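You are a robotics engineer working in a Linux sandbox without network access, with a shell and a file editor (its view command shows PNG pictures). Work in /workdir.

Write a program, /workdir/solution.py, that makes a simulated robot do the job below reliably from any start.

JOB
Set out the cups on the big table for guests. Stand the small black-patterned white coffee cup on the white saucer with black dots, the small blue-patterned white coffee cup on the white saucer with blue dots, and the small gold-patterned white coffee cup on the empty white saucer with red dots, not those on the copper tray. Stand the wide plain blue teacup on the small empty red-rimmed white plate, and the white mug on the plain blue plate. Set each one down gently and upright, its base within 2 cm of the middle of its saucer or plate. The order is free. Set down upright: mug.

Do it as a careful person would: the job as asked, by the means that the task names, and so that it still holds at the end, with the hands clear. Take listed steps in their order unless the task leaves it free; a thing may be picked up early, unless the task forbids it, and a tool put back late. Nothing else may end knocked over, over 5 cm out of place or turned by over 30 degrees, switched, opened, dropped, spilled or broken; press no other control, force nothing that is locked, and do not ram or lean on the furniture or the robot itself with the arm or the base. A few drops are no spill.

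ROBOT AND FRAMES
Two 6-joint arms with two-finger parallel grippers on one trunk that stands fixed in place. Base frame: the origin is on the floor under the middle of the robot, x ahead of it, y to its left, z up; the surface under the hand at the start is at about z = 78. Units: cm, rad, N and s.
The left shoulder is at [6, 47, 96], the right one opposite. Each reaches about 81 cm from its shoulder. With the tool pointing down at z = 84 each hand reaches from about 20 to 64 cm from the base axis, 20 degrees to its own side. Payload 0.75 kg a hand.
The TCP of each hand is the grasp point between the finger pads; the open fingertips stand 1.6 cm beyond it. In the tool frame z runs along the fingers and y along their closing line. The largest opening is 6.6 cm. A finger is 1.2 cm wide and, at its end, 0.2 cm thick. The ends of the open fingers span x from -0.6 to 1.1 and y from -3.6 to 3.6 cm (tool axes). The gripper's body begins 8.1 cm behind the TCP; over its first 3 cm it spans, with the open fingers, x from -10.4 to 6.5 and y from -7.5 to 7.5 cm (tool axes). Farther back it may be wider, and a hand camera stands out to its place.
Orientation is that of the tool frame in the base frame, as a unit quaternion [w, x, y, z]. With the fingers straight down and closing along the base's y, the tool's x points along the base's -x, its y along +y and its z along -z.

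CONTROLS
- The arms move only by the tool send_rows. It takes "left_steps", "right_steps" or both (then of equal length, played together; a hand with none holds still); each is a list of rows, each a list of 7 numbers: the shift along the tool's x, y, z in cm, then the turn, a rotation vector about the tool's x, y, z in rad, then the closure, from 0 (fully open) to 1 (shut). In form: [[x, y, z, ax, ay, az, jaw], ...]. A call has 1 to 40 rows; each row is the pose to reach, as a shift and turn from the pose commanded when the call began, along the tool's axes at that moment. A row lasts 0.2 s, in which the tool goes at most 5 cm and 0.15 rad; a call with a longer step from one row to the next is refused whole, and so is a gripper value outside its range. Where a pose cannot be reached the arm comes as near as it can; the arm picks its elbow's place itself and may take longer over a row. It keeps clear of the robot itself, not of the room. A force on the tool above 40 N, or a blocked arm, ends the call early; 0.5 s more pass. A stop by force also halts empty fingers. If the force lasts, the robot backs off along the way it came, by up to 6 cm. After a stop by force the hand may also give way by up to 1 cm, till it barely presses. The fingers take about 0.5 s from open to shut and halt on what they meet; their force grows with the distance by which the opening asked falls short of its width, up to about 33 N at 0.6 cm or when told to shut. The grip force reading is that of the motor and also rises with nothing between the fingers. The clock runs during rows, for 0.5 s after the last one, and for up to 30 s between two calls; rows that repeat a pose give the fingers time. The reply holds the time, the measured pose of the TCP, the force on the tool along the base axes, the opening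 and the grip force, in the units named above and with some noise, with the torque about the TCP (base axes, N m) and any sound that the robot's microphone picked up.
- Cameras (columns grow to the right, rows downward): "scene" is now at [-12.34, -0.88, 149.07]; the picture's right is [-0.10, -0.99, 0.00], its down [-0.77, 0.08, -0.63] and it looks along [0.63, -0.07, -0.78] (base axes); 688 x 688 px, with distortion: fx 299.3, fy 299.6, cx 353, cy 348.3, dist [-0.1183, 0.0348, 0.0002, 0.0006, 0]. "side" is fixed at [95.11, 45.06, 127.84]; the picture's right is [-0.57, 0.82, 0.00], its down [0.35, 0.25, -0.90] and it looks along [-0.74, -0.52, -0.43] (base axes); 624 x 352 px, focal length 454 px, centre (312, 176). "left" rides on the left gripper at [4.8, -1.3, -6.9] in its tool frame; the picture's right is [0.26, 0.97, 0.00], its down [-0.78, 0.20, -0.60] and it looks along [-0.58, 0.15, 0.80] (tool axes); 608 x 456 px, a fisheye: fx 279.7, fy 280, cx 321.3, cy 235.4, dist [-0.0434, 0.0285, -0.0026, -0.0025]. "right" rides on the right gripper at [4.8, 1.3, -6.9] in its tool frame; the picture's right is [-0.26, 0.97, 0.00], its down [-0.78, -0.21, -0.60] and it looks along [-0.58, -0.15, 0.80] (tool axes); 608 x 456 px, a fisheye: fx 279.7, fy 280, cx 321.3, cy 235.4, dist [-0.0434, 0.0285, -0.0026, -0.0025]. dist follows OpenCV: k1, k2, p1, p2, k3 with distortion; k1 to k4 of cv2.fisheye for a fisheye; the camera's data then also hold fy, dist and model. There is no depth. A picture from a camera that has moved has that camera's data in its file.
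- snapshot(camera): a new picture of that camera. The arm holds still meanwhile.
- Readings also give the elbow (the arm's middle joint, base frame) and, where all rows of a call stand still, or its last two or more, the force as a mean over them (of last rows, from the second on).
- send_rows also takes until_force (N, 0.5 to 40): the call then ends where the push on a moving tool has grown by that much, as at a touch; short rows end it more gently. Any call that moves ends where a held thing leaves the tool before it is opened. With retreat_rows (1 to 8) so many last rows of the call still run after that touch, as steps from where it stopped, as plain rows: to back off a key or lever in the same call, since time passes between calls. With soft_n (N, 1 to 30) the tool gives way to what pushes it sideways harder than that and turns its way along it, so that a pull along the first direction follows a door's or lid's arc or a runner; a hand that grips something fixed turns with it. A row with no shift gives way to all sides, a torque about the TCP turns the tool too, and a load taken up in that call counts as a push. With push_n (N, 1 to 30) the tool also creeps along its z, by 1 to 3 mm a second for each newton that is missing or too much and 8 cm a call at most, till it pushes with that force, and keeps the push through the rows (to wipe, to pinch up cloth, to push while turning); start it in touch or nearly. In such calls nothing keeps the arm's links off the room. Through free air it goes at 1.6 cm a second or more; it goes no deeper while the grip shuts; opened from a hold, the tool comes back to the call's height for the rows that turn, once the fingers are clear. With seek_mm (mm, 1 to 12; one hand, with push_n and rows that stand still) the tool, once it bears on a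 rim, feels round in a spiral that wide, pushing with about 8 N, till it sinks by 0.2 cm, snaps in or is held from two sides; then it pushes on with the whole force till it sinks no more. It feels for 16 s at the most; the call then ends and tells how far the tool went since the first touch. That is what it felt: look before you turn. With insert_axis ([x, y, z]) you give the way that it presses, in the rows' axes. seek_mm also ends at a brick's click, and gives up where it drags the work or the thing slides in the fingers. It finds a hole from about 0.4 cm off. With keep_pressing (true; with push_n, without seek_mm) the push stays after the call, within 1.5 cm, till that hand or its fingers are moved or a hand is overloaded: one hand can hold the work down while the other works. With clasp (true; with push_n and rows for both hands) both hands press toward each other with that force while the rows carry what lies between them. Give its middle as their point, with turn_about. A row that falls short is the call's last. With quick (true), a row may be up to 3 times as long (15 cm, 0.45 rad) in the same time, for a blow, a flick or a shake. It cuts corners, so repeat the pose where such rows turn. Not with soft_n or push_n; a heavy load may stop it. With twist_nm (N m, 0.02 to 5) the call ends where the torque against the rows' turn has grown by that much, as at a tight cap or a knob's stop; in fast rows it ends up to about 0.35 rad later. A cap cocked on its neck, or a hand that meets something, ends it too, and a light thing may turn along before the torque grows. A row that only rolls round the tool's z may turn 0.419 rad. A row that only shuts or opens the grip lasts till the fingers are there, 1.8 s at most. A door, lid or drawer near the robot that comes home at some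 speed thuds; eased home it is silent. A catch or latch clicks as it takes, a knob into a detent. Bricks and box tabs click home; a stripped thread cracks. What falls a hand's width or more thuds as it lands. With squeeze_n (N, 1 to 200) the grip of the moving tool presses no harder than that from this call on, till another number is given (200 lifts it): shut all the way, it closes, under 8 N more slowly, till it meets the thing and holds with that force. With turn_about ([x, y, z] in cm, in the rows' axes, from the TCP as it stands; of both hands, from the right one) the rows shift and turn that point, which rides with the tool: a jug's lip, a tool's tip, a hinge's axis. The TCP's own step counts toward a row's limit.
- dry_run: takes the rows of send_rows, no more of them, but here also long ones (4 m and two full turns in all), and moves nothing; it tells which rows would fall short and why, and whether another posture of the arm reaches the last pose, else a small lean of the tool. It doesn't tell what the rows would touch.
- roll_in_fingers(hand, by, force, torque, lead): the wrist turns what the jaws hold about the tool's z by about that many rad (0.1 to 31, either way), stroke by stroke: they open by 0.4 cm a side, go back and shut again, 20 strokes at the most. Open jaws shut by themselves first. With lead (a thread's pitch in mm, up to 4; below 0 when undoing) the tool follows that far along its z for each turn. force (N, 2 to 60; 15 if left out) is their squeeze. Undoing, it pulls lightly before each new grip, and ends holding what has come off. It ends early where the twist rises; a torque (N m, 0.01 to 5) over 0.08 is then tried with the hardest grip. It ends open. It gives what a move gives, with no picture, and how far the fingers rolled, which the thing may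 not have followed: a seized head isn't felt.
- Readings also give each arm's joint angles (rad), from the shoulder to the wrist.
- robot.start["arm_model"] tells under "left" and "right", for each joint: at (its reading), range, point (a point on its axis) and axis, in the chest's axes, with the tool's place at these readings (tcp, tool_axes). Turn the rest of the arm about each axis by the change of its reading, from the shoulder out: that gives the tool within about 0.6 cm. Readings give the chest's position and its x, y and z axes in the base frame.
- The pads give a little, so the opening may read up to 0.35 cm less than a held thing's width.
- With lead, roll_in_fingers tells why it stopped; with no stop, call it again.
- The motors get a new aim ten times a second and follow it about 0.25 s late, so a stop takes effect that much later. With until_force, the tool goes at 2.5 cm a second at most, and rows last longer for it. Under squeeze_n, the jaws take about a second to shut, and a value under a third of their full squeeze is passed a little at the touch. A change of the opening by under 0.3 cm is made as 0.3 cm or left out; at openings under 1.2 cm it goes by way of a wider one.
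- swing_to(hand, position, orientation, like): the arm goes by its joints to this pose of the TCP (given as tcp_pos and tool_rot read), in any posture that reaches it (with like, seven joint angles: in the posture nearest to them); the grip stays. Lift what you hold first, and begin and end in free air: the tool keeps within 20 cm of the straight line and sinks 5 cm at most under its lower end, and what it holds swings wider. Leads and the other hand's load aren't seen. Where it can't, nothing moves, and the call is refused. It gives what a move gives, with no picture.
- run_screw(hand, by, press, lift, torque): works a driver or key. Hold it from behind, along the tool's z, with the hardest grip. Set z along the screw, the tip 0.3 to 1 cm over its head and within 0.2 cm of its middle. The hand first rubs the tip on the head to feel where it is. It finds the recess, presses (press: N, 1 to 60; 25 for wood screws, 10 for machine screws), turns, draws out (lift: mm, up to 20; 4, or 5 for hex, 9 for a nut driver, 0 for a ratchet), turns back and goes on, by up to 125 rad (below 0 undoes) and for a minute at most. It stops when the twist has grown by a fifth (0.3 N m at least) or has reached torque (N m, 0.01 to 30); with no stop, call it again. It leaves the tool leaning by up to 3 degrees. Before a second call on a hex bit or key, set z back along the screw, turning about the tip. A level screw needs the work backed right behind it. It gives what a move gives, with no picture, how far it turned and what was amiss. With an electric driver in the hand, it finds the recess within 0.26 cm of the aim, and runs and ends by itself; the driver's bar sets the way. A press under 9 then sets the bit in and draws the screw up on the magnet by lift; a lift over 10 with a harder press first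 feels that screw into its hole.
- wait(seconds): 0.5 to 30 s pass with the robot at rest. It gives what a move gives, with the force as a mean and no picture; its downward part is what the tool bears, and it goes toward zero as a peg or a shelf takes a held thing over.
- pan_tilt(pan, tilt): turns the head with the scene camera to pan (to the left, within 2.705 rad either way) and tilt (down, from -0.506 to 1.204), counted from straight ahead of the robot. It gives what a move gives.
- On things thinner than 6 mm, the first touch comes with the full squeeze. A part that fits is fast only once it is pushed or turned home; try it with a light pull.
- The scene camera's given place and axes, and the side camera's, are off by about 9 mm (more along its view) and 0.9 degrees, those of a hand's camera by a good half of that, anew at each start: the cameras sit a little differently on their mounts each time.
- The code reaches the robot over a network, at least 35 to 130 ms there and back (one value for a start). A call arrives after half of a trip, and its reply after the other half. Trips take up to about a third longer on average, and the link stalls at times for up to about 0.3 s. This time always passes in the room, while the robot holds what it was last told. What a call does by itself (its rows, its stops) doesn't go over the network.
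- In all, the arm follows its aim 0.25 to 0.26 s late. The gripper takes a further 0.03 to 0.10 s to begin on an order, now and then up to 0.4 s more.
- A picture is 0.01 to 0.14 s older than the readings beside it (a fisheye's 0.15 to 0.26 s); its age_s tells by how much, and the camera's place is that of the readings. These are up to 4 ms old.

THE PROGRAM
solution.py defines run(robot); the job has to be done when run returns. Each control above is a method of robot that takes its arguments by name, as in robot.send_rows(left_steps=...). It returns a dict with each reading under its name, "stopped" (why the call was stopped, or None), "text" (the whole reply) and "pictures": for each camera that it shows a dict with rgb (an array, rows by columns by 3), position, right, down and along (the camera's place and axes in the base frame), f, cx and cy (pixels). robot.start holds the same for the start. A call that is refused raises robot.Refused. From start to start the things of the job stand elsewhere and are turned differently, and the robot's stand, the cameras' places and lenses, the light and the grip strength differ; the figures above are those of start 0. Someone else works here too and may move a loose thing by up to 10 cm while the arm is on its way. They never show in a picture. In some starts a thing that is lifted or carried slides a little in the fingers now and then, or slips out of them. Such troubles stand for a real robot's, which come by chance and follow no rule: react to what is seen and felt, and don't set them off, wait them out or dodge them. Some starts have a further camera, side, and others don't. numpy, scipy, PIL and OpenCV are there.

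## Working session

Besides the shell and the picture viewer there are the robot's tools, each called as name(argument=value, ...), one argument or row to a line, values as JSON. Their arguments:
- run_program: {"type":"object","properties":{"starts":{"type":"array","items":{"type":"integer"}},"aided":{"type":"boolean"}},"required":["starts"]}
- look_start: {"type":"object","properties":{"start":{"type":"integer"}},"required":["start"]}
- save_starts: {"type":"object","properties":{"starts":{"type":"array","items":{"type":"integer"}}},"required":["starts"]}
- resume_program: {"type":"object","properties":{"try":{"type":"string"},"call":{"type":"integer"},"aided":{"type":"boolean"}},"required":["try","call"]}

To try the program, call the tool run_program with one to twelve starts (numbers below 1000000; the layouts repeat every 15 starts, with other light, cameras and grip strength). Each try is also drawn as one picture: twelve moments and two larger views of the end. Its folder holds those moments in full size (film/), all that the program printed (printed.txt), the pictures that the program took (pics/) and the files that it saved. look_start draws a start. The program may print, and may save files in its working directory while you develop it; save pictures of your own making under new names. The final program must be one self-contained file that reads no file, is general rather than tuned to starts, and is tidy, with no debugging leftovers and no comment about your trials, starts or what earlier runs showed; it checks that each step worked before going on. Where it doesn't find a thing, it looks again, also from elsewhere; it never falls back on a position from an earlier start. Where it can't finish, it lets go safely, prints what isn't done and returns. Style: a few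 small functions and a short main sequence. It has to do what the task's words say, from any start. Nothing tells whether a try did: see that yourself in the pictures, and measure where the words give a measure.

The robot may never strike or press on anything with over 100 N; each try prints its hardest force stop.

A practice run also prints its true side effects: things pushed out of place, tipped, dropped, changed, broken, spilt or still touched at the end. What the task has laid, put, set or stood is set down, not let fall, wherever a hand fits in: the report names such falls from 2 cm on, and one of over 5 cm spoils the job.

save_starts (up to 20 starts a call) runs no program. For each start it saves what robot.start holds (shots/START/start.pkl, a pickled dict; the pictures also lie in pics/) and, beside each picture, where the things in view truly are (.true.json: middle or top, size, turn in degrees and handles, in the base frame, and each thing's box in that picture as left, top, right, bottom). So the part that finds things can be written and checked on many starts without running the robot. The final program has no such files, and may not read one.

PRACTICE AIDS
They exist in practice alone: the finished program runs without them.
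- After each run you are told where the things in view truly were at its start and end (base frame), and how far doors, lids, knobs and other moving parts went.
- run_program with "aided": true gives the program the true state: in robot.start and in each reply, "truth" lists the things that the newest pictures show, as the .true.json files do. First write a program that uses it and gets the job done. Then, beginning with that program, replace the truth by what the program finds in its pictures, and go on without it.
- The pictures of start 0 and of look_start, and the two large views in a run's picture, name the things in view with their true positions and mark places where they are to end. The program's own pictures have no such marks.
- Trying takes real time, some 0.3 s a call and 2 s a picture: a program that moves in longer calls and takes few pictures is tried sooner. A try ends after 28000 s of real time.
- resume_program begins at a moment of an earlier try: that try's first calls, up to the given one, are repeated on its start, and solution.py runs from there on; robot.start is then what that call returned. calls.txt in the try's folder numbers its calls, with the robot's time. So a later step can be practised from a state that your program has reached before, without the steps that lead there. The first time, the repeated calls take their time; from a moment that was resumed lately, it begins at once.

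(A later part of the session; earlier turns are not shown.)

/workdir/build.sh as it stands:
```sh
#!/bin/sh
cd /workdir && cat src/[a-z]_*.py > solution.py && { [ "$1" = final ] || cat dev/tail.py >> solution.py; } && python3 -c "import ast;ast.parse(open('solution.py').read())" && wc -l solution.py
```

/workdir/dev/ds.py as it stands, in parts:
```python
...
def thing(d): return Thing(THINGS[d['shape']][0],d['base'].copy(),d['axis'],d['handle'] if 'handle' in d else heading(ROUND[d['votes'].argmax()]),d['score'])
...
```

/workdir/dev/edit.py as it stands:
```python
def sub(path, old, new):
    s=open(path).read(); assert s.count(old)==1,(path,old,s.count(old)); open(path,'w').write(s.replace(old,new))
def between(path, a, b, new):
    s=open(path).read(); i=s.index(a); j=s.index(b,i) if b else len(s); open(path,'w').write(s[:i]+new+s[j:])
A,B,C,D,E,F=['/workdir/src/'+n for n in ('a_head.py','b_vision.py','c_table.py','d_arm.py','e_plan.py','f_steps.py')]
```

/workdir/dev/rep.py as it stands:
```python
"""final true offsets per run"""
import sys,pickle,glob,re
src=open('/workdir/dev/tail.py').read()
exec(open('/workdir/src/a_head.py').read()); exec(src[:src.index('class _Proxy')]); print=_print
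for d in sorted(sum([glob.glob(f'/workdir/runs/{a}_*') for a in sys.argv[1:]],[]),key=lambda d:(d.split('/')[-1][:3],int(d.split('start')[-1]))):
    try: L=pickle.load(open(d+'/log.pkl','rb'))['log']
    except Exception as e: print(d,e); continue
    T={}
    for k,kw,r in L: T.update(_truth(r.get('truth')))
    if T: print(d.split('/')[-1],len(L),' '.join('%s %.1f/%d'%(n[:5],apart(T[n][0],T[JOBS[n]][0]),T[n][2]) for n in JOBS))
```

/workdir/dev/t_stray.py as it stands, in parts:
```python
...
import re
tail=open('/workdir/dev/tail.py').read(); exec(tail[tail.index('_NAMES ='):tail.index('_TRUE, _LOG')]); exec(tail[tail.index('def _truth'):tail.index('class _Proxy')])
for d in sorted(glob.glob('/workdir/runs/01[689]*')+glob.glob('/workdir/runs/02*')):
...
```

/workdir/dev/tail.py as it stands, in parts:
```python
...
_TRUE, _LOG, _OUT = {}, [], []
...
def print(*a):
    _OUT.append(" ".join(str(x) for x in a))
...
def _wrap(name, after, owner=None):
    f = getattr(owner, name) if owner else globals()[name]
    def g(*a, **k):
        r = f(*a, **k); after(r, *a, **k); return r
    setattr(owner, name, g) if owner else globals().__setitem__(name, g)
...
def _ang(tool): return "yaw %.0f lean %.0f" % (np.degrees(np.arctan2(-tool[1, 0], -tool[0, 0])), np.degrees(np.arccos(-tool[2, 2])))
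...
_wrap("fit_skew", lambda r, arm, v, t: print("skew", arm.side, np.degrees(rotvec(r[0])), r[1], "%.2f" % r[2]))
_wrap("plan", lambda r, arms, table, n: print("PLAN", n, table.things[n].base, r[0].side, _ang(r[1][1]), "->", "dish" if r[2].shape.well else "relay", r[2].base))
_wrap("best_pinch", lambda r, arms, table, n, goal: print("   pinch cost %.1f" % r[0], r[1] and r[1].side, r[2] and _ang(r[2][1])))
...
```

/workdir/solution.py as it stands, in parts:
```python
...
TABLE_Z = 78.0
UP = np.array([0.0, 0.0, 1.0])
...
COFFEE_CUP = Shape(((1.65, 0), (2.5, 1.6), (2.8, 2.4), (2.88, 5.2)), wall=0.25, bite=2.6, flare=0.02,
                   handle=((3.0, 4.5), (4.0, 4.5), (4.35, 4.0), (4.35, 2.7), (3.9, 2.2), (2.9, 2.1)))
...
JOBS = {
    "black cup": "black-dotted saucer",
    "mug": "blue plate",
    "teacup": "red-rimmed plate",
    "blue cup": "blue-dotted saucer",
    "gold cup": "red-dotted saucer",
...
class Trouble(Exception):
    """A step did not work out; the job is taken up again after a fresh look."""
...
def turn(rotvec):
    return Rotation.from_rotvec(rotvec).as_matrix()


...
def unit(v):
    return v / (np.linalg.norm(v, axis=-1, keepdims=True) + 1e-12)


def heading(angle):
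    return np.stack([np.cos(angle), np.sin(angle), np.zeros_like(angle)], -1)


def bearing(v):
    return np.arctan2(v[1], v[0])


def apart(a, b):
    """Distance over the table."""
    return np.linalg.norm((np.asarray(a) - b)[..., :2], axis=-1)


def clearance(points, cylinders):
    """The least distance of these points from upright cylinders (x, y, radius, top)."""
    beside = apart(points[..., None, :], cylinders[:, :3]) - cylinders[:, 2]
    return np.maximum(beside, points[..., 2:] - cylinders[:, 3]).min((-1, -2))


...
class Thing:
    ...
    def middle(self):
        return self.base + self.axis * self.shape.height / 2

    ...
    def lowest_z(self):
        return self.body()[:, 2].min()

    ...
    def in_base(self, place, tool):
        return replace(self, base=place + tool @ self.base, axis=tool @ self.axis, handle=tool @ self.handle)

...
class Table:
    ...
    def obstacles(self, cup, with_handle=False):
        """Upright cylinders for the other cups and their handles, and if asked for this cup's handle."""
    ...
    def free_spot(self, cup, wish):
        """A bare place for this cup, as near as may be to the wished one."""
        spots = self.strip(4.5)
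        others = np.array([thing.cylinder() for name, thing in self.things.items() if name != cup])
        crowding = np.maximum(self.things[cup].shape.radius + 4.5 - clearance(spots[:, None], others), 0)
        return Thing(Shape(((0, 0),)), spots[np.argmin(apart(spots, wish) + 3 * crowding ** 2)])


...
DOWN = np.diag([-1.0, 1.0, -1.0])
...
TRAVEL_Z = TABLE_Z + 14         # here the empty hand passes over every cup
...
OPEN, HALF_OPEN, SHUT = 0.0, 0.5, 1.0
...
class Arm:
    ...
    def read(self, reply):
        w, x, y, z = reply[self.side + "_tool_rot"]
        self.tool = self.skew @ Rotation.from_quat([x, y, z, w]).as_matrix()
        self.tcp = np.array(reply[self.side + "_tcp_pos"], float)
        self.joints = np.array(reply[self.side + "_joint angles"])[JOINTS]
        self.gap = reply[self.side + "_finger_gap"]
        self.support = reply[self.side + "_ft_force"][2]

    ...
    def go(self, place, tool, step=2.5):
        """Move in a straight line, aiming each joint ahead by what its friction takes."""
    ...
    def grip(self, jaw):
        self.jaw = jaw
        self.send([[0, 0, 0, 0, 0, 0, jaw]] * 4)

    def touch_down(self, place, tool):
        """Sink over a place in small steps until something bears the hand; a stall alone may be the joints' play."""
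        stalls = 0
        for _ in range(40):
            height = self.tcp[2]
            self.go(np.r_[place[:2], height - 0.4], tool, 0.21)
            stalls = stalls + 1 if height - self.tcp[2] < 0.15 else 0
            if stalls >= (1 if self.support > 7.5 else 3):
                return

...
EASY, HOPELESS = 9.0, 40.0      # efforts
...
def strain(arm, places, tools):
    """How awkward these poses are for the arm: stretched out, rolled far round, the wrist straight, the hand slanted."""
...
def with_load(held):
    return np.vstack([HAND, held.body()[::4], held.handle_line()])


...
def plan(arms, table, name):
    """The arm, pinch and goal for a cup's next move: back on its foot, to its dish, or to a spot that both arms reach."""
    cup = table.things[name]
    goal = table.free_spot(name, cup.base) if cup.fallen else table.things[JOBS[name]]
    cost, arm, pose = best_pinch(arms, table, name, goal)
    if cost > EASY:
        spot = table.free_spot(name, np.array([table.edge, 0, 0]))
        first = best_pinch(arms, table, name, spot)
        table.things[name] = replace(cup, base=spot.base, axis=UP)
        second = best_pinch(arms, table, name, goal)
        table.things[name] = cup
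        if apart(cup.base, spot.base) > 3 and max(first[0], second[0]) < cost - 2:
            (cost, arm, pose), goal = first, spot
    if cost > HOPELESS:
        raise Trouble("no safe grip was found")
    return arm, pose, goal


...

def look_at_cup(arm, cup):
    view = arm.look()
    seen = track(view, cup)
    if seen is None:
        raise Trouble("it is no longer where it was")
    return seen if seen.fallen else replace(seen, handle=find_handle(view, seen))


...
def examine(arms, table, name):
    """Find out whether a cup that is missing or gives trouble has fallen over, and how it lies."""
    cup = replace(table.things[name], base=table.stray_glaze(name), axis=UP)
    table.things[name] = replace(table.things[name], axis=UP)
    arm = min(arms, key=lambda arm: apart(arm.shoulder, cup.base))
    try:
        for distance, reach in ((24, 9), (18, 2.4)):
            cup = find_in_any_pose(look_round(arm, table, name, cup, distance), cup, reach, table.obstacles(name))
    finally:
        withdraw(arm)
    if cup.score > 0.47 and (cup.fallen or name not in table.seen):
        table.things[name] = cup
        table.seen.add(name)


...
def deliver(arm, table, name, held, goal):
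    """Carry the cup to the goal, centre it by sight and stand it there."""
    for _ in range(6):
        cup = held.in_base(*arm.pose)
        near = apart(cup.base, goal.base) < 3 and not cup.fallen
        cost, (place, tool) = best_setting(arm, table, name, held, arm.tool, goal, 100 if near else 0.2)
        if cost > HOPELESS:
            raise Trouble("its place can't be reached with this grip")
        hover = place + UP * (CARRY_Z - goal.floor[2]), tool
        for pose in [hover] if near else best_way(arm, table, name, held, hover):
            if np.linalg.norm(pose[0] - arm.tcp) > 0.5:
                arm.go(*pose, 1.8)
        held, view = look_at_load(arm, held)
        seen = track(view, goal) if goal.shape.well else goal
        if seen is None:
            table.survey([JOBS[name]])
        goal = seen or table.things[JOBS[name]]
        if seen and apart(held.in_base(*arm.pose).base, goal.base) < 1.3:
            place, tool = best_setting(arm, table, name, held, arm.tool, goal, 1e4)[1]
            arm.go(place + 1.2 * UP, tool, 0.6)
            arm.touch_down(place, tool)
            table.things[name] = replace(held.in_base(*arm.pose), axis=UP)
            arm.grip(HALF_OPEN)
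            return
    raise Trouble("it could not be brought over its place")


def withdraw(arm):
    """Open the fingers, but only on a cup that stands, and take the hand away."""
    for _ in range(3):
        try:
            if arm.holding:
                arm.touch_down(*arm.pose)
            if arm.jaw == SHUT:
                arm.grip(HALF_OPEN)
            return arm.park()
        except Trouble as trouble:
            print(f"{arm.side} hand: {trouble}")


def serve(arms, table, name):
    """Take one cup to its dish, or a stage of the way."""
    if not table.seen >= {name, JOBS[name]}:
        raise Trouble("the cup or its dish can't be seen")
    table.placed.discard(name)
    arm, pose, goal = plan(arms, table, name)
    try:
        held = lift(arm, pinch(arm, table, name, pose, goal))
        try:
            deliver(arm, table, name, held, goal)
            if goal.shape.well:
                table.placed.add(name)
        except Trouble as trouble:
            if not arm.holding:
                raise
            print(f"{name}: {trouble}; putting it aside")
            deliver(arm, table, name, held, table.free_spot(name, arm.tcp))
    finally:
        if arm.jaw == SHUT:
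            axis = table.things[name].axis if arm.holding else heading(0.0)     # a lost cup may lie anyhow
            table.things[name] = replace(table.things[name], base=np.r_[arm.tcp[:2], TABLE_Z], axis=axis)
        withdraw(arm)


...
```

run_program(
  starts=[77,78,79,80,81,82,83,84,85,86,87,88],
  aided=true,
)

```text
start 77: the program ran to its end; ended at 247 s after 133 calls; force stops 0; side effects: none; picture: runs/022_start77/film.png
truly, at the start (base frame, cm): black patterned coffee cup middle [29.0, -1.1, 80.6], turned -90.0 degrees; black patterned coffee saucer middle [41.3, -0.5, 78.8], turned -176.0 degrees; blue patterned coffee cup middle [23.7, 8.5, 80.6], turned -118.0 degrees; blue patterned coffee saucer middle [43.0, -12.3, 78.8], turned -90.0 degrees; gold patterned coffee cup middle [24.9, -11.0, 80.6], turned -96.0 degrees; tea saucer middle [43.0, 11.7, 78.8], turned -90.0 degrees; teacup middle [25.9, -32.2, 81.1], turned -90.0 degrees; meze plate middle [40.3, -30.1, 79.0], turned 91.0 degrees; mug middle [29.2, 22.5, 82.3], turned -90.0 degrees; blue dessert plate middle [43.0, 27.0, 79.0], turned -90.0 degrees; cherry stoner plunger middle [56.5, 29.0, 96.2], slid to -0.0 (shut 0.0, open 4.6); cherry middle [54.8, 15.1, 79.7], turned -36.0 degrees; sugar cube middle [55.0, -19.1, 79.1], turned -91.0 degrees; sugar cube middle [55.0, -21.0, 79.1], turned -92.0 degrees; sugar cube middle [55.0, -22.9, 79.1], turned -90.0 degrees; sugar bowl middle [56.0, -21.2, 79.8], turned -90.0 degrees
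truly, at the end (base frame, cm): black patterned coffee cup middle [40.9, -1.4, 81.1], turned -129.0 degrees; black patterned coffee saucer middle [41.3, -0.5, 78.8], turned -176.0 degrees; blue patterned coffee cup middle [42.3, -12.7, 81.1], turned -134.0 degrees; blue patterned coffee saucer middle [43.0, -12.3, 78.8], turned -90.0 degrees; gold patterned coffee cup middle [43.9, 11.4, 81.1], turned -20.0 degrees; tea saucer middle [43.0, 11.7, 78.8], turned -90.0 degrees; teacup middle [40.7, -31.2, 81.8], turned -76.0 degrees; meze plate middle [40.3, -30.1, 79.0], turned 91.0 degrees; mug middle [43.4, 25.6, 83.0], turned -73.0 degrees; blue dessert plate middle [43.0, 27.0, 79.0], turned -90.0 degrees; cherry stoner plunger middle [56.5, 29.0, 96.2], slid to -0.0 (shut 0.0, open 4.6); walnut middle [53.2, -47.8, 79.9], turned -97.0 degrees; walnut middle [57.0, -45.9, 79.8], turned -179.0 degrees; brass mortar middle [56.0, 54.0, 82.3], turned -90.0 degrees; wooden walnut bowl middle [57.0, -48.7, 80.1], turned -90.0 degrees; walnut middle [57.6, -51.5, 79.9], turned 1.0 degrees
truly, parts that move: cherry stoner plunger slides from 0 (shut) to 46 (open) mm: -0 at the start, -0 to -0 on the way, -0 at the end

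start 78: the program ran to its end; ended at 253 s after 136 calls; force stops 0; side effects: none; picture: runs/022_start78/film.png
truly, at the start (base frame, cm): black patterned coffee cup middle [29.0, -3.2, 80.6], turned 1.0 degrees; black patterned coffee saucer middle [43.0, -0.3, 78.8], turned -90.0 degrees; blue patterned coffee cup middle [26.6, 9.2, 80.6], turned -79.0 degrees; blue patterned coffee saucer middle [43.0, -12.3, 78.8], turned -90.0 degrees; gold patterned coffee cup middle [24.4, -12.1, 80.6], turned -41.0 degrees; tea saucer middle [43.0, 11.7, 78.8], turned -90.0 degrees; teacup middle [27.0, -38.1, 81.1], turned -90.0 degrees; meze plate middle [41.5, -31.0, 79.0], turned 2.0 degrees; mug middle [28.7, 34.6, 82.3], turned -90.0 degrees; blue dessert plate middle [43.0, 27.0, 79.0], turned -90.0 degrees; cherry stoner plunger middle [56.5, 29.0, 96.2], slid to -0.0 (shut 0.0, open 4.6); cherry middle [54.8, 15.1, 79.7], turned -36.0 degrees; cherry middle [57.1, 12.9, 79.7], turned 27.0 degrees; cherry middle [56.9, 17.1, 79.7], turned 52.0 degrees; cherry dish middle [57.0, 15.0, 79.0], turned -90.0 degrees; cherry middle [58.7, 15.0, 79.7], turned -13.0 degrees
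truly, at the end (base frame, cm): black patterned coffee cup middle [44.0, 0.3, 81.1], turned 16.0 degrees; black patterned coffee saucer middle [43.0, -0.3, 78.8], turned -90.0 degrees; blue patterned coffee cup middle [43.4, -13.0, 81.1], turned -64.0 degrees; blue patterned coffee saucer middle [43.0, -12.3, 78.8], turned -90.0 degrees; gold patterned coffee cup middle [44.0, 12.5, 81.1], turned 26.0 degrees; tea saucer middle [43.0, 11.7, 78.8], turned -90.0 degrees; teacup middle [41.6, -32.4, 81.8], turned -87.0 degrees; meze plate middle [41.5, -31.0, 79.0], turned 2.0 degrees; mug middle [43.7, 25.5, 83.0], turned -67.0 degrees; blue dessert plate middle [43.0, 27.0, 79.0], turned -90.0 degrees; cherry stoner plunger middle [56.5, 29.0, 96.2], slid to -0.0 (shut 0.0, open 4.6); walnut middle [53.2, -47.8, 79.9], turned -97.0 degrees; brass mortar middle [56.0, 54.0, 82.3], turned -90.0 degrees; walnut middle [57.0, -45.9, 79.8], turned -179.0 degrees; wooden walnut bowl middle [57.0, -48.7, 80.1], turned -90.0 degrees; walnut middle [57.6, -51.5, 79.9], turned 1.0 degrees
truly, parts that move: cherry stoner plunger slides from 0 (shut) to 46 (open) mm: -0 at the start, -0 to -0 on the way, -0 at the end

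start 79: the program ran to its end; ended at 256 s after 138 calls; force stops 0; side effects: none; picture: runs/022_start79/film.png
truly, at the start (base frame, cm): black patterned coffee cup middle [24.9, 5.9, 80.6], turned 172.0 degrees; black patterned coffee saucer middle [38.7, 4.6, 78.8], turned 179.0 degrees; blue patterned coffee cup middle [24.2, 18.5, 80.6], turned -165.0 degrees; blue patterned coffee saucer middle [43.0, -7.3, 78.8], turned -90.0 degrees; gold patterned coffee cup middle [24.2, -7.9, 80.6], turned -95.0 degrees; tea saucer middle [43.0, 16.7, 78.8], turned -90.0 degrees; teacup middle [24.9, -20.1, 81.1], turned -90.0 degrees; meze plate middle [41.0, -21.0, 79.0], turned -90.0 degrees; mug middle [29.7, 32.3, 82.3], turned -90.0 degrees; blue dessert plate middle [43.0, 32.0, 79.0], turned -90.0 degrees; cherry stoner plunger middle [56.5, 34.0, 96.2], slid to -0.0 (shut 0.0, open 4.6); sugar cube middle [55.0, -14.1, 79.1], turned -91.0 degrees; sugar cube middle [55.0, -16.0, 79.1], turned -92.0 degrees; cherry middle [54.8, 20.1, 79.7], turned -36.0 degrees; sugar cube middle [55.0, -17.9, 79.1], turned -90.0 degrees; sugar bowl middle [56.0, -16.2, 79.8], turned -90.0 degrees
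truly, at the end (base frame, cm): black patterned coffee cup middle [38.7, 3.6, 81.1], turned -105.0 degrees; black patterned coffee saucer middle [38.7, 4.6, 78.8], turned 179.0 degrees; blue patterned coffee cup middle [43.0, -8.0, 81.1], turned -87.0 degrees; blue patterned coffee saucer middle [43.0, -7.3, 78.8], turned -90.0 degrees; gold patterned coffee cup middle [43.7, 16.2, 81.1], turned -50.0 degrees; tea saucer middle [43.0, 16.7, 78.8], turned -90.0 degrees; teacup middle [40.8, -22.1, 81.8], turned -93.0 degrees; meze plate middle [41.0, -21.0, 79.0], turned -90.0 degrees; mug middle [43.6, 30.5, 83.0], turned -67.0 degrees; blue dessert plate middle [43.0, 32.0, 79.0], turned -90.0 degrees; cherry stoner plunger middle [56.5, 34.0, 96.2], slid to -0.0 (shut 0.0, open 4.6); walnut middle [53.2, -42.8, 79.9], turned -97.0 degrees; walnut middle [57.0, -40.9, 79.8], turned -179.0 degrees; wooden walnut bowl middle [57.0, -43.7, 80.1], turned -90.0 degrees; walnut middle [57.6, -46.5, 79.9], turned 1.0 degrees; cherry stoner middle [58.0, 34.0, 84.5], turned -90.0 degrees
truly, parts that move: cherry stoner plunger slides from 0 (shut) to 46 (open) mm: -0 at the start, -0 to -0 on the way, -0 at the end
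mug: it is no longer where it was

start 80: the program ran to its end; ended at 242 s after 130 calls; force stops 0; side effects: none; picture: runs/022_start80/film.png
truly, at the start (base frame, cm): black patterned coffee cup middle [31.9, 2.5, 80.6], turned -112.0 degrees; black patterned coffee saucer middle [43.0, 4.7, 78.8], turned -90.0 degrees; blue patterned coffee cup middle [25.6, 13.2, 80.6], turned 75.0 degrees; blue patterned coffee saucer middle [43.0, -7.3, 78.8], turned -90.0 degrees; gold patterned coffee cup middle [26.2, -12.4, 80.6], turned 142.0 degrees; tea saucer middle [41.5, 16.8, 78.8], turned 176.0 degrees; teacup middle [24.6, -28.9, 81.1], turned -90.0 degrees; meze plate middle [41.0, -21.0, 79.0], turned -90.0 degrees; mug middle [25.0, 36.9, 82.3], turned -90.0 degrees; blue dessert plate middle [43.0, 32.0, 79.0], turned -90.0 degrees; cherry stoner plunger middle [56.5, 34.0, 96.2], slid to -0.0 (shut 0.0, open 4.6); sugar cube middle [55.0, -14.1, 79.1], turned -91.0 degrees; sugar cube middle [55.0, -16.0, 79.1], turned -92.0 degrees; sugar cube middle [55.0, -17.9, 79.1], turned -90.0 degrees; sugar bowl middle [56.0, -16.2, 79.8], turned -90.0 degrees; cherry middle [54.8, 20.1, 79.7], turned -36.0 degrees
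truly, at the end (base frame, cm): black patterned coffee cup middle [42.7, 3.9, 81.1], turned -101.0 degrees; black patterned coffee saucer middle [43.0, 4.7, 78.8], turned -90.0 degrees; blue patterned coffee cup middle [44.0, -6.6, 81.1], turned 8.0 degrees; blue patterned coffee saucer middle [43.0, -7.3, 78.8], turned -90.0 degrees; gold patterned coffee cup middle [40.8, 15.9, 81.1], turned -143.0 degrees; tea saucer middle [41.5, 16.8, 78.8], turned 177.0 degrees; teacup middle [41.2, -22.1, 81.8], turned -71.0 degrees; meze plate middle [41.0, -21.0, 79.0], turned -90.0 degrees; mug middle [43.5, 30.3, 83.0], turned -68.0 degrees; blue dessert plate middle [43.0, 32.0, 79.0], turned -90.0 degrees; cherry stoner plunger middle [56.5, 34.0, 96.2], slid to -0.0 (shut 0.0, open 4.6); walnut middle [53.2, -42.8, 79.9], turned -97.0 degrees; walnut middle [57.0, -40.9, 79.8], turned -179.0 degrees; wooden walnut bowl middle [57.0, -43.7, 80.1], turned -90.0 degrees; cherry stoner middle [58.0, 34.0, 84.5], turned -90.0 degrees; walnut middle [57.6, -46.5, 79.9], turned 1.0 degrees
truly, parts that move: cherry stoner plunger slides from 0 (shut) to 46 (open) mm: -0 at the start, -0 to -0 on the way, -0 at the end

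start 81: the program ran to its end; ended at 306 s after 172 calls; force stops 0; side effects: none; picture: runs/022_start81/film.png
truly, at the start (base frame, cm): black patterned coffee cup middle [30.5, -2.6, 80.6], turned -100.0 degrees; black patterned coffee saucer middle [45.2, -0.9, 78.8], turned 87.0 degrees; blue patterned coffee cup middle [23.2, 17.6, 80.6], turned -70.0 degrees; blue patterned coffee saucer middle [43.0, -12.3, 78.8], turned -90.0 degrees; gold patterned coffee cup middle [28.3, -12.6, 80.6], turned -73.0 degrees; tea saucer middle [43.0, 11.7, 78.8], turned -90.0 degrees; teacup middle [26.6, -38.6, 81.1], turned -90.0 degrees; meze plate middle [40.5, -32.4, 79.0], turned 90.0 degrees; mug middle [27.2, 30.6, 82.3], turned -90.0 degrees; blue dessert plate middle [41.9, 33.5, 79.0], turned 94.0 degrees; sugar cube middle [55.0, -21.0, 79.1], turned -92.0 degrees; sugar cube middle [55.0, -22.9, 79.1], turned -90.0 degrees; sugar cube middle [55.0, -19.1, 79.1], turned -91.0 degrees; sugar bowl middle [56.0, -21.2, 79.8], turned -90.0 degrees; sugar cube middle [57.0, -21.0, 79.1], turned -93.0 degrees; sugar cube middle [57.0, -22.9, 79.1], turned -92.0 degrees
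truly, at the end (base frame, cm): black patterned coffee cup middle [45.9, -1.7, 81.1], turned -37.0 degrees; black patterned coffee saucer middle [45.2, -0.8, 78.8], turned 87.0 degrees; blue patterned coffee cup middle [42.6, -13.0, 81.1], turned -86.0 degrees; blue patterned coffee saucer middle [43.0, -12.3, 78.8], turned -90.0 degrees; gold patterned coffee cup middle [43.8, 11.6, 81.1], turned -21.0 degrees; tea saucer middle [43.0, 11.7, 78.8], turned -90.0 degrees; teacup middle [40.7, -33.3, 81.8], turned -88.0 degrees; meze plate middle [40.5, -32.4, 79.0], turned 90.0 degrees; mug middle [42.4, 31.9, 83.0], turned -68.0 degrees; blue dessert plate middle [41.9, 33.5, 79.0], turned 94.0 degrees; cherry stoner plunger middle [56.5, 29.0, 96.2], slid to -0.0 (shut 0.0, open 4.6); walnut middle [53.2, -47.8, 79.9], turned -97.0 degrees; walnut middle [57.0, -45.9, 79.8], turned -179.0 degrees; brass mortar middle [56.0, 54.0, 82.3], turned -90.0 degrees; wooden walnut bowl middle [57.0, -48.7, 80.1], turned -90.0 degrees; walnut middle [57.6, -51.5, 79.9], turned 1.0 degrees
truly, parts that move: cherry stoner plunger slides from 0 (shut) to 46 (open) mm: -0 at the start, -0 to -0 on the way, -0 at the end
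blue cup: it is no longer where it was

start 82: the program ran to its end; ended at 295 s after 158 calls; force stops 0; side effects: none; picture: runs/022_start82/film.png
truly, at the start (base frame, cm): black patterned coffee cup middle [32.5, 5.5, 80.6], turned -8.0 degrees; black patterned coffee saucer middle [48.0, 4.7, 78.8], turned -90.0 degrees; blue patterned coffee cup middle [31.6, 14.7, 80.6], turned 30.0 degrees; blue patterned coffee saucer middle [48.0, -7.3, 78.8], turned -90.0 degrees; gold patterned coffee cup middle [30.1, -6.8, 80.6], turned -111.0 degrees; tea saucer middle [48.0, 16.7, 78.8], turned -90.0 degrees; teacup middle [29.7, -32.7, 81.1], turned -90.0 degrees; meze plate middle [46.0, -21.0, 79.0], turned -90.0 degrees; mug middle [31.5, 32.8, 82.3], turned -90.0 degrees; blue dessert plate middle [45.5, 43.7, 79.0], turned -178.0 degrees; cherry stoner plunger middle [61.5, 34.0, 96.2], slid to -0.0 (shut 0.0, open 4.6); sugar cube middle [60.0, -14.1, 79.1], turned -91.0 degrees; sugar cube middle [60.0, -16.0, 79.1], turned -92.0 degrees; sugar cube middle [60.0, -17.9, 79.1], turned -90.0 degrees; sugar bowl middle [61.0, -16.2, 79.8], turned -90.0 degrees; sugar cube middle [62.0, -14.1, 79.1], turned -93.0 degrees
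truly, at the end (base frame, cm): black patterned coffee cup middle [49.2, 4.9, 81.1], turned 0.0 degrees; black patterned coffee saucer middle [48.0, 4.7, 78.8], turned -90.0 degrees; blue patterned coffee cup middle [48.6, -7.5, 81.1], turned -8.0 degrees; blue patterned coffee saucer middle [48.0, -7.3, 78.8], turned -90.0 degrees; gold patterned coffee cup middle [48.6, 16.0, 81.1], turned -54.0 degrees; tea saucer middle [48.0, 16.7, 78.8], turned -90.0 degrees; teacup middle [46.2, -21.9, 81.8], turned -85.0 degrees; meze plate middle [46.0, -21.0, 79.0], turned -90.0 degrees; mug middle [46.2, 41.8, 83.0], turned -67.0 degrees; blue dessert plate middle [45.5, 43.7, 79.0], turned -178.0 degrees; cherry stoner plunger middle [61.5, 34.0, 96.2], slid to -0.0 (shut 0.0, open 4.6); walnut middle [58.2, -42.8, 79.9], turned -97.0 degrees; walnut middle [62.0, -40.9, 79.8], turned -179.0 degrees; wooden walnut bowl middle [62.0, -43.7, 80.1], turned -90.0 degrees; walnut middle [62.6, -46.5, 79.9], turned 1.0 degrees
truly, parts that move: cherry stoner plunger slides from 0 (shut) to 46 (open) mm: -0 at the start, -0 to -0 on the way, -0 at the end

start 83: the program ran to its end; ended at 309 s after 166 calls; force stops 0; side effects: none; picture: runs/022_start83/film.png
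truly, at the start (base frame, cm): black patterned coffee cup middle [32.2, -7.3, 80.6], turned -92.0 degrees; black patterned coffee saucer middle [48.0, -5.3, 78.8], turned -90.0 degrees; blue patterned coffee cup middle [28.0, 4.2, 80.6], turned -117.0 degrees; blue patterned coffee saucer middle [45.6, -16.8, 78.8], turned 1.0 degrees; gold patterned coffee cup middle [30.6, -18.5, 80.6], turned -131.0 degrees; tea saucer middle [48.0, 6.7, 78.8], turned -90.0 degrees; teacup middle [28.0, -30.1, 81.1], turned -90.0 degrees; meze plate middle [45.5, -33.6, 79.0], turned 93.0 degrees; mug middle [28.4, 14.9, 82.3], turned -90.0 degrees; blue dessert plate middle [48.0, 22.0, 79.0], turned -90.0 degrees; cherry stoner plunger middle [61.5, 24.0, 96.2], slid to -0.0 (shut 0.0, open 4.6); cherry middle [59.8, 10.1, 79.7], turned -36.0 degrees; cherry middle [62.1, 7.9, 79.7], turned 27.0 degrees; cherry middle [61.9, 12.1, 79.7], turned 52.0 degrees; cherry dish middle [62.0, 10.0, 79.0], turned -90.0 degrees; cherry middle [63.7, 10.0, 79.7], turned -13.0 degrees
truly, at the end (base frame, cm): black patterned coffee cup middle [48.7, -6.0, 81.1], turned -43.0 degrees; black patterned coffee saucer middle [48.0, -5.3, 78.8], turned -90.0 degrees; blue patterned coffee cup middle [44.9, -17.8, 81.1], turned -121.0 degrees; blue patterned coffee saucer middle [45.6, -16.8, 78.8], turned 1.0 degrees; gold patterned coffee cup middle [47.2, 5.7, 81.1], turned -120.0 degrees; tea saucer middle [48.0, 6.7, 78.8], turned -90.0 degrees; teacup middle [45.7, -35.2, 81.8], turned -88.0 degrees; meze plate middle [45.5, -33.6, 79.0], turned 93.0 degrees; mug middle [48.7, 19.7, 83.0], turned -67.0 degrees; blue dessert plate middle [48.0, 22.0, 79.0], turned -90.0 degrees;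 walnut middle [58.2, -52.8, 79.9], turned -97.0 degrees; brass mortar middle [61.0, 49.0, 82.3], turned -90.0 degrees; cherry stoner plunger middle [61.5, 24.0, 96.2], slid to -0.0 (shut 0.0, open 4.6)
truly, parts that move: cherry stoner plunger slides from 0 (shut) to 46 (open) mm: -0 at the start, -0 to -0 on the way, -0 at the end
mug: it is no longer where it was

start 84: the program ran to its end; ended at 340 s after 185 calls; force stops 0; side effects: none; picture: runs/022_start84/film.png
truly, at the start (base frame, cm): black patterned coffee cup middle [31.4, -0.5, 80.6], turned 122.0 degrees; black patterned coffee saucer middle [43.0, -0.3, 78.8], turned -90.0 degrees; blue patterned coffee cup middle [30.6, 13.9, 80.6], turned -172.0 degrees; blue patterned coffee saucer middle [44.5, -11.5, 78.8], turned -180.0 degrees; gold patterned coffee cup middle [27.4, -14.4, 80.6], turned 95.0 degrees; tea saucer middle [43.0, 11.7, 78.8], turned -90.0 degrees; teacup middle [24.1, -35.8, 81.1], turned -90.0 degrees; meze plate middle [41.1, -28.1, 79.0], turned -83.0 degrees; mug middle [22.6, 28.9, 82.3], turned -90.0 degrees; blue dessert plate middle [38.1, 32.5, 79.0], turned 68.0 degrees; cherry stoner plunger middle [56.5, 29.0, 96.2], slid to -0.0 (shut 0.0, open 4.6); cherry middle [54.8, 15.1, 79.7], turned -36.0 degrees; cherry middle [57.1, 12.9, 79.7], turned 27.0 degrees; cherry middle [56.9, 17.1, 79.7], turned 52.0 degrees; sugar cube middle [55.0, -19.1, 79.1], turned -91.0 degrees; cherry dish middle [57.0, 15.0, 79.0], turned -90.0 degrees
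truly, at the end (base frame, cm): black patterned coffee cup middle [42.7, 0.9, 81.1], turned 124.0 degrees; black patterned coffee saucer middle [43.0, -0.2, 78.8], turned -90.0 degrees; blue patterned coffee cup middle [44.5, -12.5, 81.1], turned -96.0 degrees; blue patterned coffee saucer middle [44.5, -11.5, 78.8], turned -180.0 degrees; gold patterned coffee cup middle [43.2, 12.9, 81.1], turned 78.0 degrees; tea saucer middle [43.0, 11.7, 78.8], turned -90.0 degrees; teacup middle [41.6, -29.2, 81.8], turned -74.0 degrees; meze plate middle [41.1, -28.1, 79.0], turned -83.0 degrees; mug middle [38.0, 30.5, 83.0], turned -96.0 degrees; blue dessert plate middle [38.1, 32.5, 79.0], turned 68.0 degrees; cherry stoner plunger middle [56.5, 29.0, 96.2], slid to -0.0 (shut 0.0, open 4.6); walnut middle [53.2, -47.8, 79.9], turned -97.0 degrees; brass mortar middle [56.0, 54.0, 82.3], turned -90.0 degrees; walnut middle [57.0, -45.9, 79.8], turned -179.0 degrees; wooden walnut bowl middle [57.0, -48.7, 80.1], turned -90.0 degrees; walnut middle [57.6, -51.5, 79.9], turned 1.0 degrees
truly, parts that move: cherry stoner plunger slides from 0 (shut) to 46 (open) mm: -0 at the start, -0 to -0 on the way, -0 at the end
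blue cup: it is no longer where it was

start 85: the program ran to its end; ended at 239 s after 134 calls; force stops 0; side effects: none; picture: runs/022_start85/film.png
truly, at the start (base frame, cm): black patterned coffee cup middle [28.4, -0.6, 80.6], turned 80.0 degrees; black patterned coffee saucer middle [43.0, -0.3, 78.8], turned -90.0 degrees; blue patterned coffee cup middle [26.9, 9.9, 80.6], turned 157.0 degrees; blue patterned coffee saucer middle [43.0, -12.3, 78.8], turned -90.0 degrees; gold patterned coffee cup middle [30.2, -11.0, 80.6], turned -179.0 degrees; tea saucer middle [43.0, 11.7, 78.8], turned -90.0 degrees; teacup middle [26.2, -34.3, 81.1], turned -90.0 degrees; meze plate middle [39.3, -27.6, 79.0], turned -90.0 degrees; mug middle [29.0, 24.1, 82.3], turned -90.0 degrees; blue dessert plate middle [43.0, 27.0, 79.0], turned -90.0 degrees; cherry stoner plunger middle [56.5, 29.0, 96.2], slid to -0.0 (shut 0.0, open 4.6); cherry middle [54.8, 15.1, 79.7], turned -36.0 degrees; cherry middle [57.1, 12.9, 79.7], turned 27.0 degrees; cherry middle [56.9, 17.1, 79.7], turned 52.0 degrees; cherry dish middle [57.0, 15.0, 79.0], turned -90.0 degrees; cherry middle [58.7, 15.0, 79.7], turned -13.0 degrees
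truly, at the end (base frame, cm): black patterned coffee cup middle [43.5, 1.2, 81.1], turned 66.0 degrees; black patterned coffee saucer middle [43.0, -0.3, 78.8], turned -90.0 degrees; blue patterned coffee cup middle [42.7, -10.9, 81.1], turned 107.0 degrees; blue patterned coffee saucer middle [43.0, -12.3, 78.8], turned -90.0 degrees; gold patterned coffee cup middle [42.3, 10.4, 81.1], turned -106.0 degrees; tea saucer middle [43.0, 11.7, 78.8], turned -90.0 degrees; teacup middle [39.2, -28.9, 81.8], turned -88.0 degrees; meze plate middle [39.3, -27.6, 79.0], turned -90.0 degrees; mug middle [43.6, 25.7, 83.0], turned -65.0 degrees; blue dessert plate middle [43.0, 27.0, 79.0], turned -90.0 degrees; cherry stoner plunger middle [56.5, 29.0, 96.2], slid to -0.0 (shut 0.0, open 4.6); walnut middle [53.2, -47.8, 79.9], turned -97.0 degrees; brass mortar middle [56.0, 54.0, 82.3], turned -90.0 degrees; walnut middle [57.0, -45.9, 79.8], turned -179.0 degrees; wooden walnut bowl middle [57.0, -48.7, 80.1], turned -90.0 degrees; walnut middle [57.6, -51.5, 79.9], turned 1.0 degrees
truly, parts that move: cherry stoner plunger slides from 0 (shut) to 46 (open) mm: -0 at the start, -0 to -0 on the way, -0 at the end

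start 86: the program ran to its end; ended at 249 s after 139 calls; force stops 0; side effects: none; picture: runs/022_start86/film.png
truly, at the start (base frame, cm): black patterned coffee cup middle [24.2, 3.2, 80.6], turned 67.0 degrees; black patterned coffee saucer middle [39.6, 5.0, 78.8], turned -86.0 degrees; blue patterned coffee cup middle [29.0, 14.9, 80.6], turned -90.0 degrees; blue patterned coffee saucer middle [43.0, -7.3, 78.8], turned -90.0 degrees; gold patterned coffee cup middle [26.7, -8.3, 80.6], turned 89.0 degrees; tea saucer middle [43.0, 16.7, 78.8], turned -90.0 degrees; teacup middle [23.0, -21.8, 81.1], turned -90.0 degrees; meze plate middle [41.0, -21.0, 79.0], turned -90.0 degrees; mug middle [23.6, 25.8, 82.3], turned -90.0 degrees; blue dessert plate middle [43.0, 32.0, 79.0], turned -90.0 degrees; cherry stoner plunger middle [56.5, 34.0, 96.2], slid to -0.0 (shut 0.0, open 4.6); cherry middle [54.8, 20.1, 79.7], turned -36.0 degrees; cherry middle [56.9, 22.1, 79.7], turned 52.0 degrees; cherry middle [57.1, 17.9, 79.7], turned 27.0 degrees; cherry stoner middle [58.0, 34.0, 84.5], turned -90.0 degrees; cherry dish middle [57.0, 20.0, 79.0], turned -90.0 degrees
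truly, at the end (base frame, cm): black patterned coffee cup middle [40.3, 5.9, 81.1], turned 47.0 degrees; black patterned coffee saucer middle [39.6, 5.0, 78.8], turned -86.0 degrees; blue patterned coffee cup middle [43.2, -7.9, 81.1], turned -68.0 degrees; blue patterned coffee saucer middle [43.0, -7.3, 78.8], turned -90.0 degrees; gold patterned coffee cup middle [42.9, 18.1, 81.1], turned 83.0 degrees; tea saucer middle [43.0, 16.7, 78.8], turned -90.0 degrees; teacup middle [41.3, -22.1, 81.8], turned -73.0 degrees; meze plate middle [41.0, -21.0, 79.0], turned -90.0 degrees; mug middle [43.7, 30.4, 83.0], turned -65.0 degrees; blue dessert plate middle [43.0, 32.0, 79.0], turned -90.0 degrees; cherry stoner plunger middle [56.5, 34.0, 96.2], slid to -0.0 (shut 0.0, open 4.6); walnut middle [53.2, -42.8, 79.9], turned -97.0 degrees; walnut middle [57.0, -40.9, 79.8], turned -179.0 degrees; wooden walnut bowl middle [57.0, -43.7, 80.1], turned -90.0 degrees; walnut middle [57.6, -46.5, 79.9], turned 1.0 degrees; cherry stoner middle [58.0, 34.0, 84.5], turned -90.0 degrees
truly, parts that move: cherry stoner plunger slides from 0 (shut) to 46 (open) mm: -0 at the start, -0 to -0 on the way, -0 at the end

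start 87: the program ran to its end; ended at 361 s after 191 calls; force stops 0; side effects: none; picture: runs/022_start87/film.png
truly, at the start (base frame, cm): black patterned coffee cup middle [25.9, -2.0, 80.6], turned -18.0 degrees; black patterned coffee saucer middle [43.0, -0.3, 78.8], turned -90.0 degrees; blue patterned coffee cup middle [24.5, 8.3, 80.6], turned -39.0 degrees; blue patterned coffee saucer middle [43.0, -12.3, 78.8], turned -90.0 degrees; gold patterned coffee cup middle [31.6, -12.6, 80.6], turned 169.0 degrees; tea saucer middle [39.4, 11.8, 78.8], turned 7.0 degrees; teacup middle [25.3, -32.5, 81.1], turned -90.0 degrees; meze plate middle [41.0, -26.0, 79.0], turned -90.0 degrees; mug middle [24.3, 26.2, 82.3], turned -90.0 degrees; blue dessert plate middle [43.0, 27.0, 79.0], turned -90.0 degrees; cherry stoner plunger middle [56.5, 29.0, 96.2], slid to -0.0 (shut 0.0, open 4.6); cherry middle [54.8, 15.1, 79.7], turned -36.0 degrees; sugar cube middle [55.0, -19.1, 79.1], turned -91.0 degrees; sugar cube middle [55.0, -21.0, 79.1], turned -92.0 degrees; sugar cube middle [55.0, -22.9, 79.1], turned -90.0 degrees; sugar bowl middle [56.0, -21.2, 79.8], turned -90.0 degrees
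truly, at the end (base frame, cm): black patterned coffee cup middle [43.5, -1.4, 81.1], turned -47.0 degrees; black patterned coffee saucer middle [43.0, -0.3, 78.8], turned -90.0 degrees; blue patterned coffee cup middle [42.5, -13.4, 81.1], turned -110.0 degrees; blue patterned coffee saucer middle [43.0, -12.3, 78.8], turned -90.0 degrees; gold patterned coffee cup middle [38.0, 12.5, 81.1], turned 148.0 degrees; tea saucer middle [39.4, 11.8, 78.8], turned 7.0 degrees; teacup middle [41.0, -27.3, 81.8], turned -85.0 degrees; meze plate middle [41.0, -26.0, 79.0], turned -90.0 degrees; mug middle [43.4, 25.7, 83.0], turned -66.0 degrees; blue dessert plate middle [43.0, 27.0, 79.0], turned -90.0 degrees; cherry stoner plunger middle [56.5, 29.0, 96.2], slid to -0.0 (shut 0.0, open 4.6); walnut middle [53.2, -47.8, 79.9], turned -97.0 degrees; brass mortar middle [56.0, 54.0, 82.3], turned -90.0 degrees; walnut middle [57.0, -45.9, 79.8], turned -179.0 degrees; wooden walnut bowl middle [57.0, -48.7, 80.1], turned -90.0 degrees; walnut middle [57.6, -51.5, 79.9], turned 1.0 degrees
truly, parts that move: cherry stoner plunger slides from 0 (shut) to 46 (open) mm: -0 at the start, -0 to -0 on the way, -0 at the end
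mug: stopped in row 1 (left hand): the held thing left the tool; the commanded pose is now the measured one

start 88: the program ran to its end; ended at 301 s after 162 calls; force stops 0; side effects: none; picture: runs/022_start88/film.png
truly, at the start (base frame, cm): black patterned coffee cup middle [23.8, 3.5, 80.6], turned 152.0 degrees; black patterned coffee saucer middle [43.0, 4.7, 78.8], turned -90.0 degrees; blue patterned coffee cup middle [25.0, 15.1, 80.6], turned -179.0 degrees; blue patterned coffee saucer middle [43.0, -7.3, 78.8], turned -90.0 degrees; gold patterned coffee cup middle [25.7, -6.9, 80.6], turned -43.0 degrees; tea saucer middle [43.0, 16.7, 78.8], turned -90.0 degrees; teacup middle [24.0, -22.2, 81.1], turned -90.0 degrees; meze plate middle [41.0, -21.0, 79.0], turned -90.0 degrees; mug middle [27.0, 36.0, 82.3], turned -90.0 degrees; blue dessert plate middle [43.0, 32.0, 79.0], turned -90.0 degrees; cherry stoner plunger middle [56.5, 34.0, 96.2], slid to -0.0 (shut 0.0, open 4.6); cherry stoner middle [58.0, 34.0, 84.5], turned -90.0 degrees; cherry middle [54.8, 20.1, 79.7], turned -36.0 degrees; cherry middle [56.9, 22.1, 79.7], turned 52.0 degrees; sugar cube middle [55.0, -14.1, 79.1], turned -91.0 degrees; cherry middle [57.1, 17.9, 79.7], turned 27.0 degrees
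truly, at the end (base frame, cm): black patterned coffee cup middle [41.8, 4.6, 81.1], turned -147.0 degrees; black patterned coffee saucer middle [43.0, 4.7, 78.8], turned -90.0 degrees; blue patterned coffee cup middle [41.8, -6.7, 81.1], turned 151.0 degrees; blue patterned coffee saucer middle [43.0, -7.3, 78.8], turned -90.0 degrees; gold patterned coffee cup middle [44.3, 16.7, 81.1], turned -9.0 degrees; tea saucer middle [43.0, 16.7, 78.8], turned -90.0 degrees; teacup middle [41.2, -22.2, 81.8], turned -73.0 degrees; meze plate middle [41.0, -21.0, 79.0], turned -90.0 degrees; mug middle [43.8, 29.9, 83.0], turned -71.0 degrees; blue dessert plate middle [43.0, 32.0, 79.0], turned -90.0 degrees; cherry stoner plunger middle [56.5, 34.0, 96.2], slid to -0.0 (shut 0.0, open 4.6); walnut middle [53.2, -42.8, 79.9], turned -97.0 degrees; walnut middle [57.0, -40.9, 79.8], turned -179.0 degrees; wooden walnut bowl middle [57.0, -43.7, 80.1], turned -90.0 degrees; cherry stoner middle [58.0, 34.0, 84.5], turned -90.0 degrees; walnut middle [57.6, -46.5, 79.9], turned 1.0 degrees
truly, parts that move: cherry stoner plunger slides from 0 (shut) to 46 (open) mm: -0 at the start, -0 to -0 on the way, -0 at the end
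black cup: it is no longer where it was
```

```bash
cd /workdir; python3 dev/rep.py 022; grep -B6 -A14 "STOP" runs/022_start87/out.txt | cut -c1-190
```

```text
022_start77 133 black 0.3/0 mug 0.1/0 teacu 0.2/0 blue  0.2/0 gold  0.1/0
022_start78 136 black 0.4/0 mug 0.1/0 teacu 0.1/0 blue  0.1/0 gold  0.5/0
022_start79 138 black 0.3/0 mug 0.0/0 teacu 0.2/0 blue  0.2/0 gold  0.2/0
022_start80 130 black 0.1/0 mug 0.2/0 teacu 0.3/0 blue  0.6/0 gold  0.4/0
022_start81 172 black 0.4/0 mug 0.2/0 teacu 0.4/0 blue  0.5/0 gold  0.2/0
022_start82 158 black 0.4/0 mug 0.4/0 teacu 0.4/0 blue  0.3/0 gold  0.1/0
022_start83 166 black 0.1/0 mug 0.8/0 teacu 0.3/0 blue  0.4/0 gold  0.5/0
022_start84 185 black 0.4/0 mug 0.4/0 teacu 0.2/0 blue  0.2/0 gold  0.4/0
022_start85 134 black 0.7/0 mug 0.2/0 teacu 0.1/0 blue  0.6/0 gold  0.7/0
022_start86 139 black 0.3/0 mug 0.2/0 teacu 0.2/0 blue  0.2/0 gold  0.6/0
022_start87 191 black 0.5/0 mug 0.3/0 teacu 0.1/0 blue  0.4/0 gold  0.7/0
022_start88 162 black 0.6/0 mug 0.7/0 teacu 0.2/0 blue  0.5/0 gold  0.5/0
   pinch cost 0.2 left yaw 15 lean 1
   track #43 mug 0.54 shift [ 0.   -0.02 -0.03] err [ 0.24  0.26 -0.09] tilt 0/0
   handle err 0 (was 0)
   load #48 0.49 gap 0.34 slide [0.16 0.24 1.24] turn 1 [24.07 28.44 80.81] tilt 2 err [ 0.27  0.24 -0.04] tilt 2/1
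   way [24.02 31.17 89.15] [24.02 31.17 90.63] [32.53 30.02 90.58] [41.05 28.87 90.53] [41.05 28.87 90.53] yaw 44 lean 2
   TRUTH moved mug (array([32.1 , 28.2 , 78.45]), -86.0, 32) -> (array([30.68, 32.28, 78.05]), -82.0, 0)
   STOP call 51 stopped in row 1 (left hand): the held thing left the tool; the commanded pose is now the measured one
mug: stopped in row 1 (left hand): the held thing left the tool; the commanded pose is now the measured one
survey #56 missing {'mug'} | scores [0.7  0.54 0.58 0.54 0.76 0.6  0.59 0.67 0.74] | set {'black cup': 0.7}
   map err [0.74 0.29 0.29 0.67 0.44 0.26 0.33 0.36 0.38]
   pose #64 mug 0.63 [30.67 32.51 82.08] axis 24 handle -82 -82.0 err [-0.01  0.22 -0.22] tilt 1/0
   pose #70 mug 0.64 [30.69 32.49 82.13] axis 28 handle -82 -82.0 err [ 0.01  0.21 -0.17] tilt 1/0
   pinch cost 0.1 left yaw 30 lean 1
PLAN mug [30.63 32.46 77.88] left yaw 30 lean 1 -> dish [42.8  26.61 78.  ]
   track #73 mug 0.53 shift [0.22 0.08 0.05] err [ 0.16  0.25 -0.12] tilt 0/0
   handle err 0 (was 1)
   pinch cost 0.1 left yaw 30 lean 1
   track #76 mug 0.50 shift [ 0.01  0.03 -0.  ] err [ 0.17  0.28 -0.12] tilt 0/0
   handle err 0 (was 0)
   load #81 0.49 gap 0.36 slide [-0.13  0.29 -0.22] turn 2 [30.62 32.76 82.29] tilt 2 err [ 0.11  0.23 -0.07] tilt 2/2
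   way [29.52 35.43 89.17] [29.52 35.43 89.2 ] [35.26 32.03 89.18] [41.01 28.64 89.16] [41.01 28.64 89.16] yaw 45 lean 2
```

```bash
cd /workdir; cp -r src /tmp/src_v5; cat > /tmp/e.py <<'EOF'
exec(open('/workdir/dev/edit.py').read())
sub(D,'''    def touch_down(self''','''    def release(self):
        self.grip(HALF_OPEN if self.gap < 2 else OPEN)

    def touch_down(self''')
sub(F,"            arm.grip(HALF_OPEN)\n            return\n","            return arm.release()\n")
sub(F,"                arm.grip(HALF_OPEN)\n","                arm.release()\n")
sub(F,'only on a cup that stands,','only on a cup that is borne,')
sub(E,'"""The arm, pinch and goal for','"""The effort, arm, pinch and goal for')
sub(E,'''    if cost > HOPELESS:
        raise Trouble("no safe grip was found")
    return arm, pose, goal
''','''    return cost, arm, pose, goal
''')
sub(F,'''def serve(arms, table, name):''','''def swivel(arms, table, name):
    """Take a lying coffee cup by its two ends and lay it along the table's edge, where a hand can get at its mouth."""
    cup, spot = table.things[name], table.free_spot(name, table.things[name].base)
    arm = nearest(arms, cup)
    outward = bearing(cup.base - arm.shoulder)
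    tool = turn((outward + (bearing(cup.axis) - outward) % np.pi - np.pi / 2) * UP) @ DOWN
    try:
        arm.jaw = OPEN
        arm.go(np.r_[cup.middle[:2], TRAVEL_Z], tool)
        place = look_at_cup(arm, cup).middle + 1.8 * UP
        arm.go(place, tool, 0.8)
        arm.grip(SHUT)
        if arm.gap < 4:
            raise Trouble("the fingers missed it")
        arm.go(place + 2 * UP, tool, 0.8)
        arm.go(np.r_[spot.base[:2], place[2] + 2], DOWN, 1.0)
        table.things[name] = replace(cup, base=spot.base)
    finally:
        withdraw(arm)


def serve(arms, table, name):''')
sub(F,'''    arm, pose, goal = plan(arms, table, name)
''','''    cost, arm, pose, goal = plan(arms, table, name)
    if cost > HOPELESS:
        if table.things[name].fallen and table.things[name].shape == COFFEE_CUP:
            swivel(arms, table, name)
        raise Trouble("no safe grip was found")
''')
sub(F,"    arm = min(arms, key=lambda arm: apart(arm.shoulder, cup.base))\n","    arm = nearest(arms, cup)\n")
sub(F,'''def look_at_cup(''','''def nearest(arms, thing):
    return min(arms, key=lambda arm: apart(arm.shoulder, thing.base))


def look_at_cup(''')
T='/workdir/dev/tail.py'
sub(T,'''r[0].side, _ang(r[1][1]), "->", "dish" if r[2].shape.well else "relay", r[2].base))''','''"%.0f" % r[0], r[1] and r[1].side, r[2] and _ang(r[2][1]), "->", "dish" if r[3].shape.well else "relay", r[3].base))
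_wrap("swivel", lambda r, arms, table, n: print("SWIVEL #%d" % len(_LOG), n, table.things[n].base, _TRUE.get(n)))''')
EOF
python3 /tmp/e.py
cat > dev/drop2.py <<'EOF'


# ======== development only: tip each coffee cup with its mouth toward the dishes or the robot
_deliver, _dropped, _rng = deliver, set(), None
def deliver(arm, table, name, held, goal):
    global _rng
    _rng = _rng or np.random.default_rng(int(abs(arm.tcp[1] * 1000)))
    if name in _dropped or name in ("teacup", "mug") or any(v[2] > 10 for n, v in _TRUE.items() if n in JOBS):
        return _deliver(arm, table, name, held, goal)
    _dropped.add(name)
    cup = held.in_base(*arm.pose)
    arm.go(arm.tcp + unit((table.things[JOBS[name]].base - cup.base) * [1, 1, 0]) * _rng.uniform(2, 6) + UP * 0.5, arm.tool)
    for _ in range(200):
        tool = turn(heading(np.pi / 2 + np.pi * (_rng.random() < 0.25) + _rng.uniform(-0.6, 0.6)) * _rng.uniform(0.65, 0.95)) @ arm.tool
        place = arm.tcp + UP * (TABLE_Z + 2.5 - held.in_base(arm.tcp, tool).lowest_z())
        if max(strain(arm, place, tool)) < 2.5 and clearance(place + with_load(held) @ tool.T, table.obstacles(name)) > 1: break
    else:
        return _deliver(arm, table, name, held, goal)
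    arm.go(place, tool)
    arm.grip(HALF_OPEN); arm.go(arm.tcp + 4 * UP, arm.tool); arm.grip(SHUT)
    print("DROP", name, _TRUE[name])
    raise Trouble("test drop")
EOF
./build.sh; cat dev/drop2.py >> solution.py
```

```text
1128 solution.py
```

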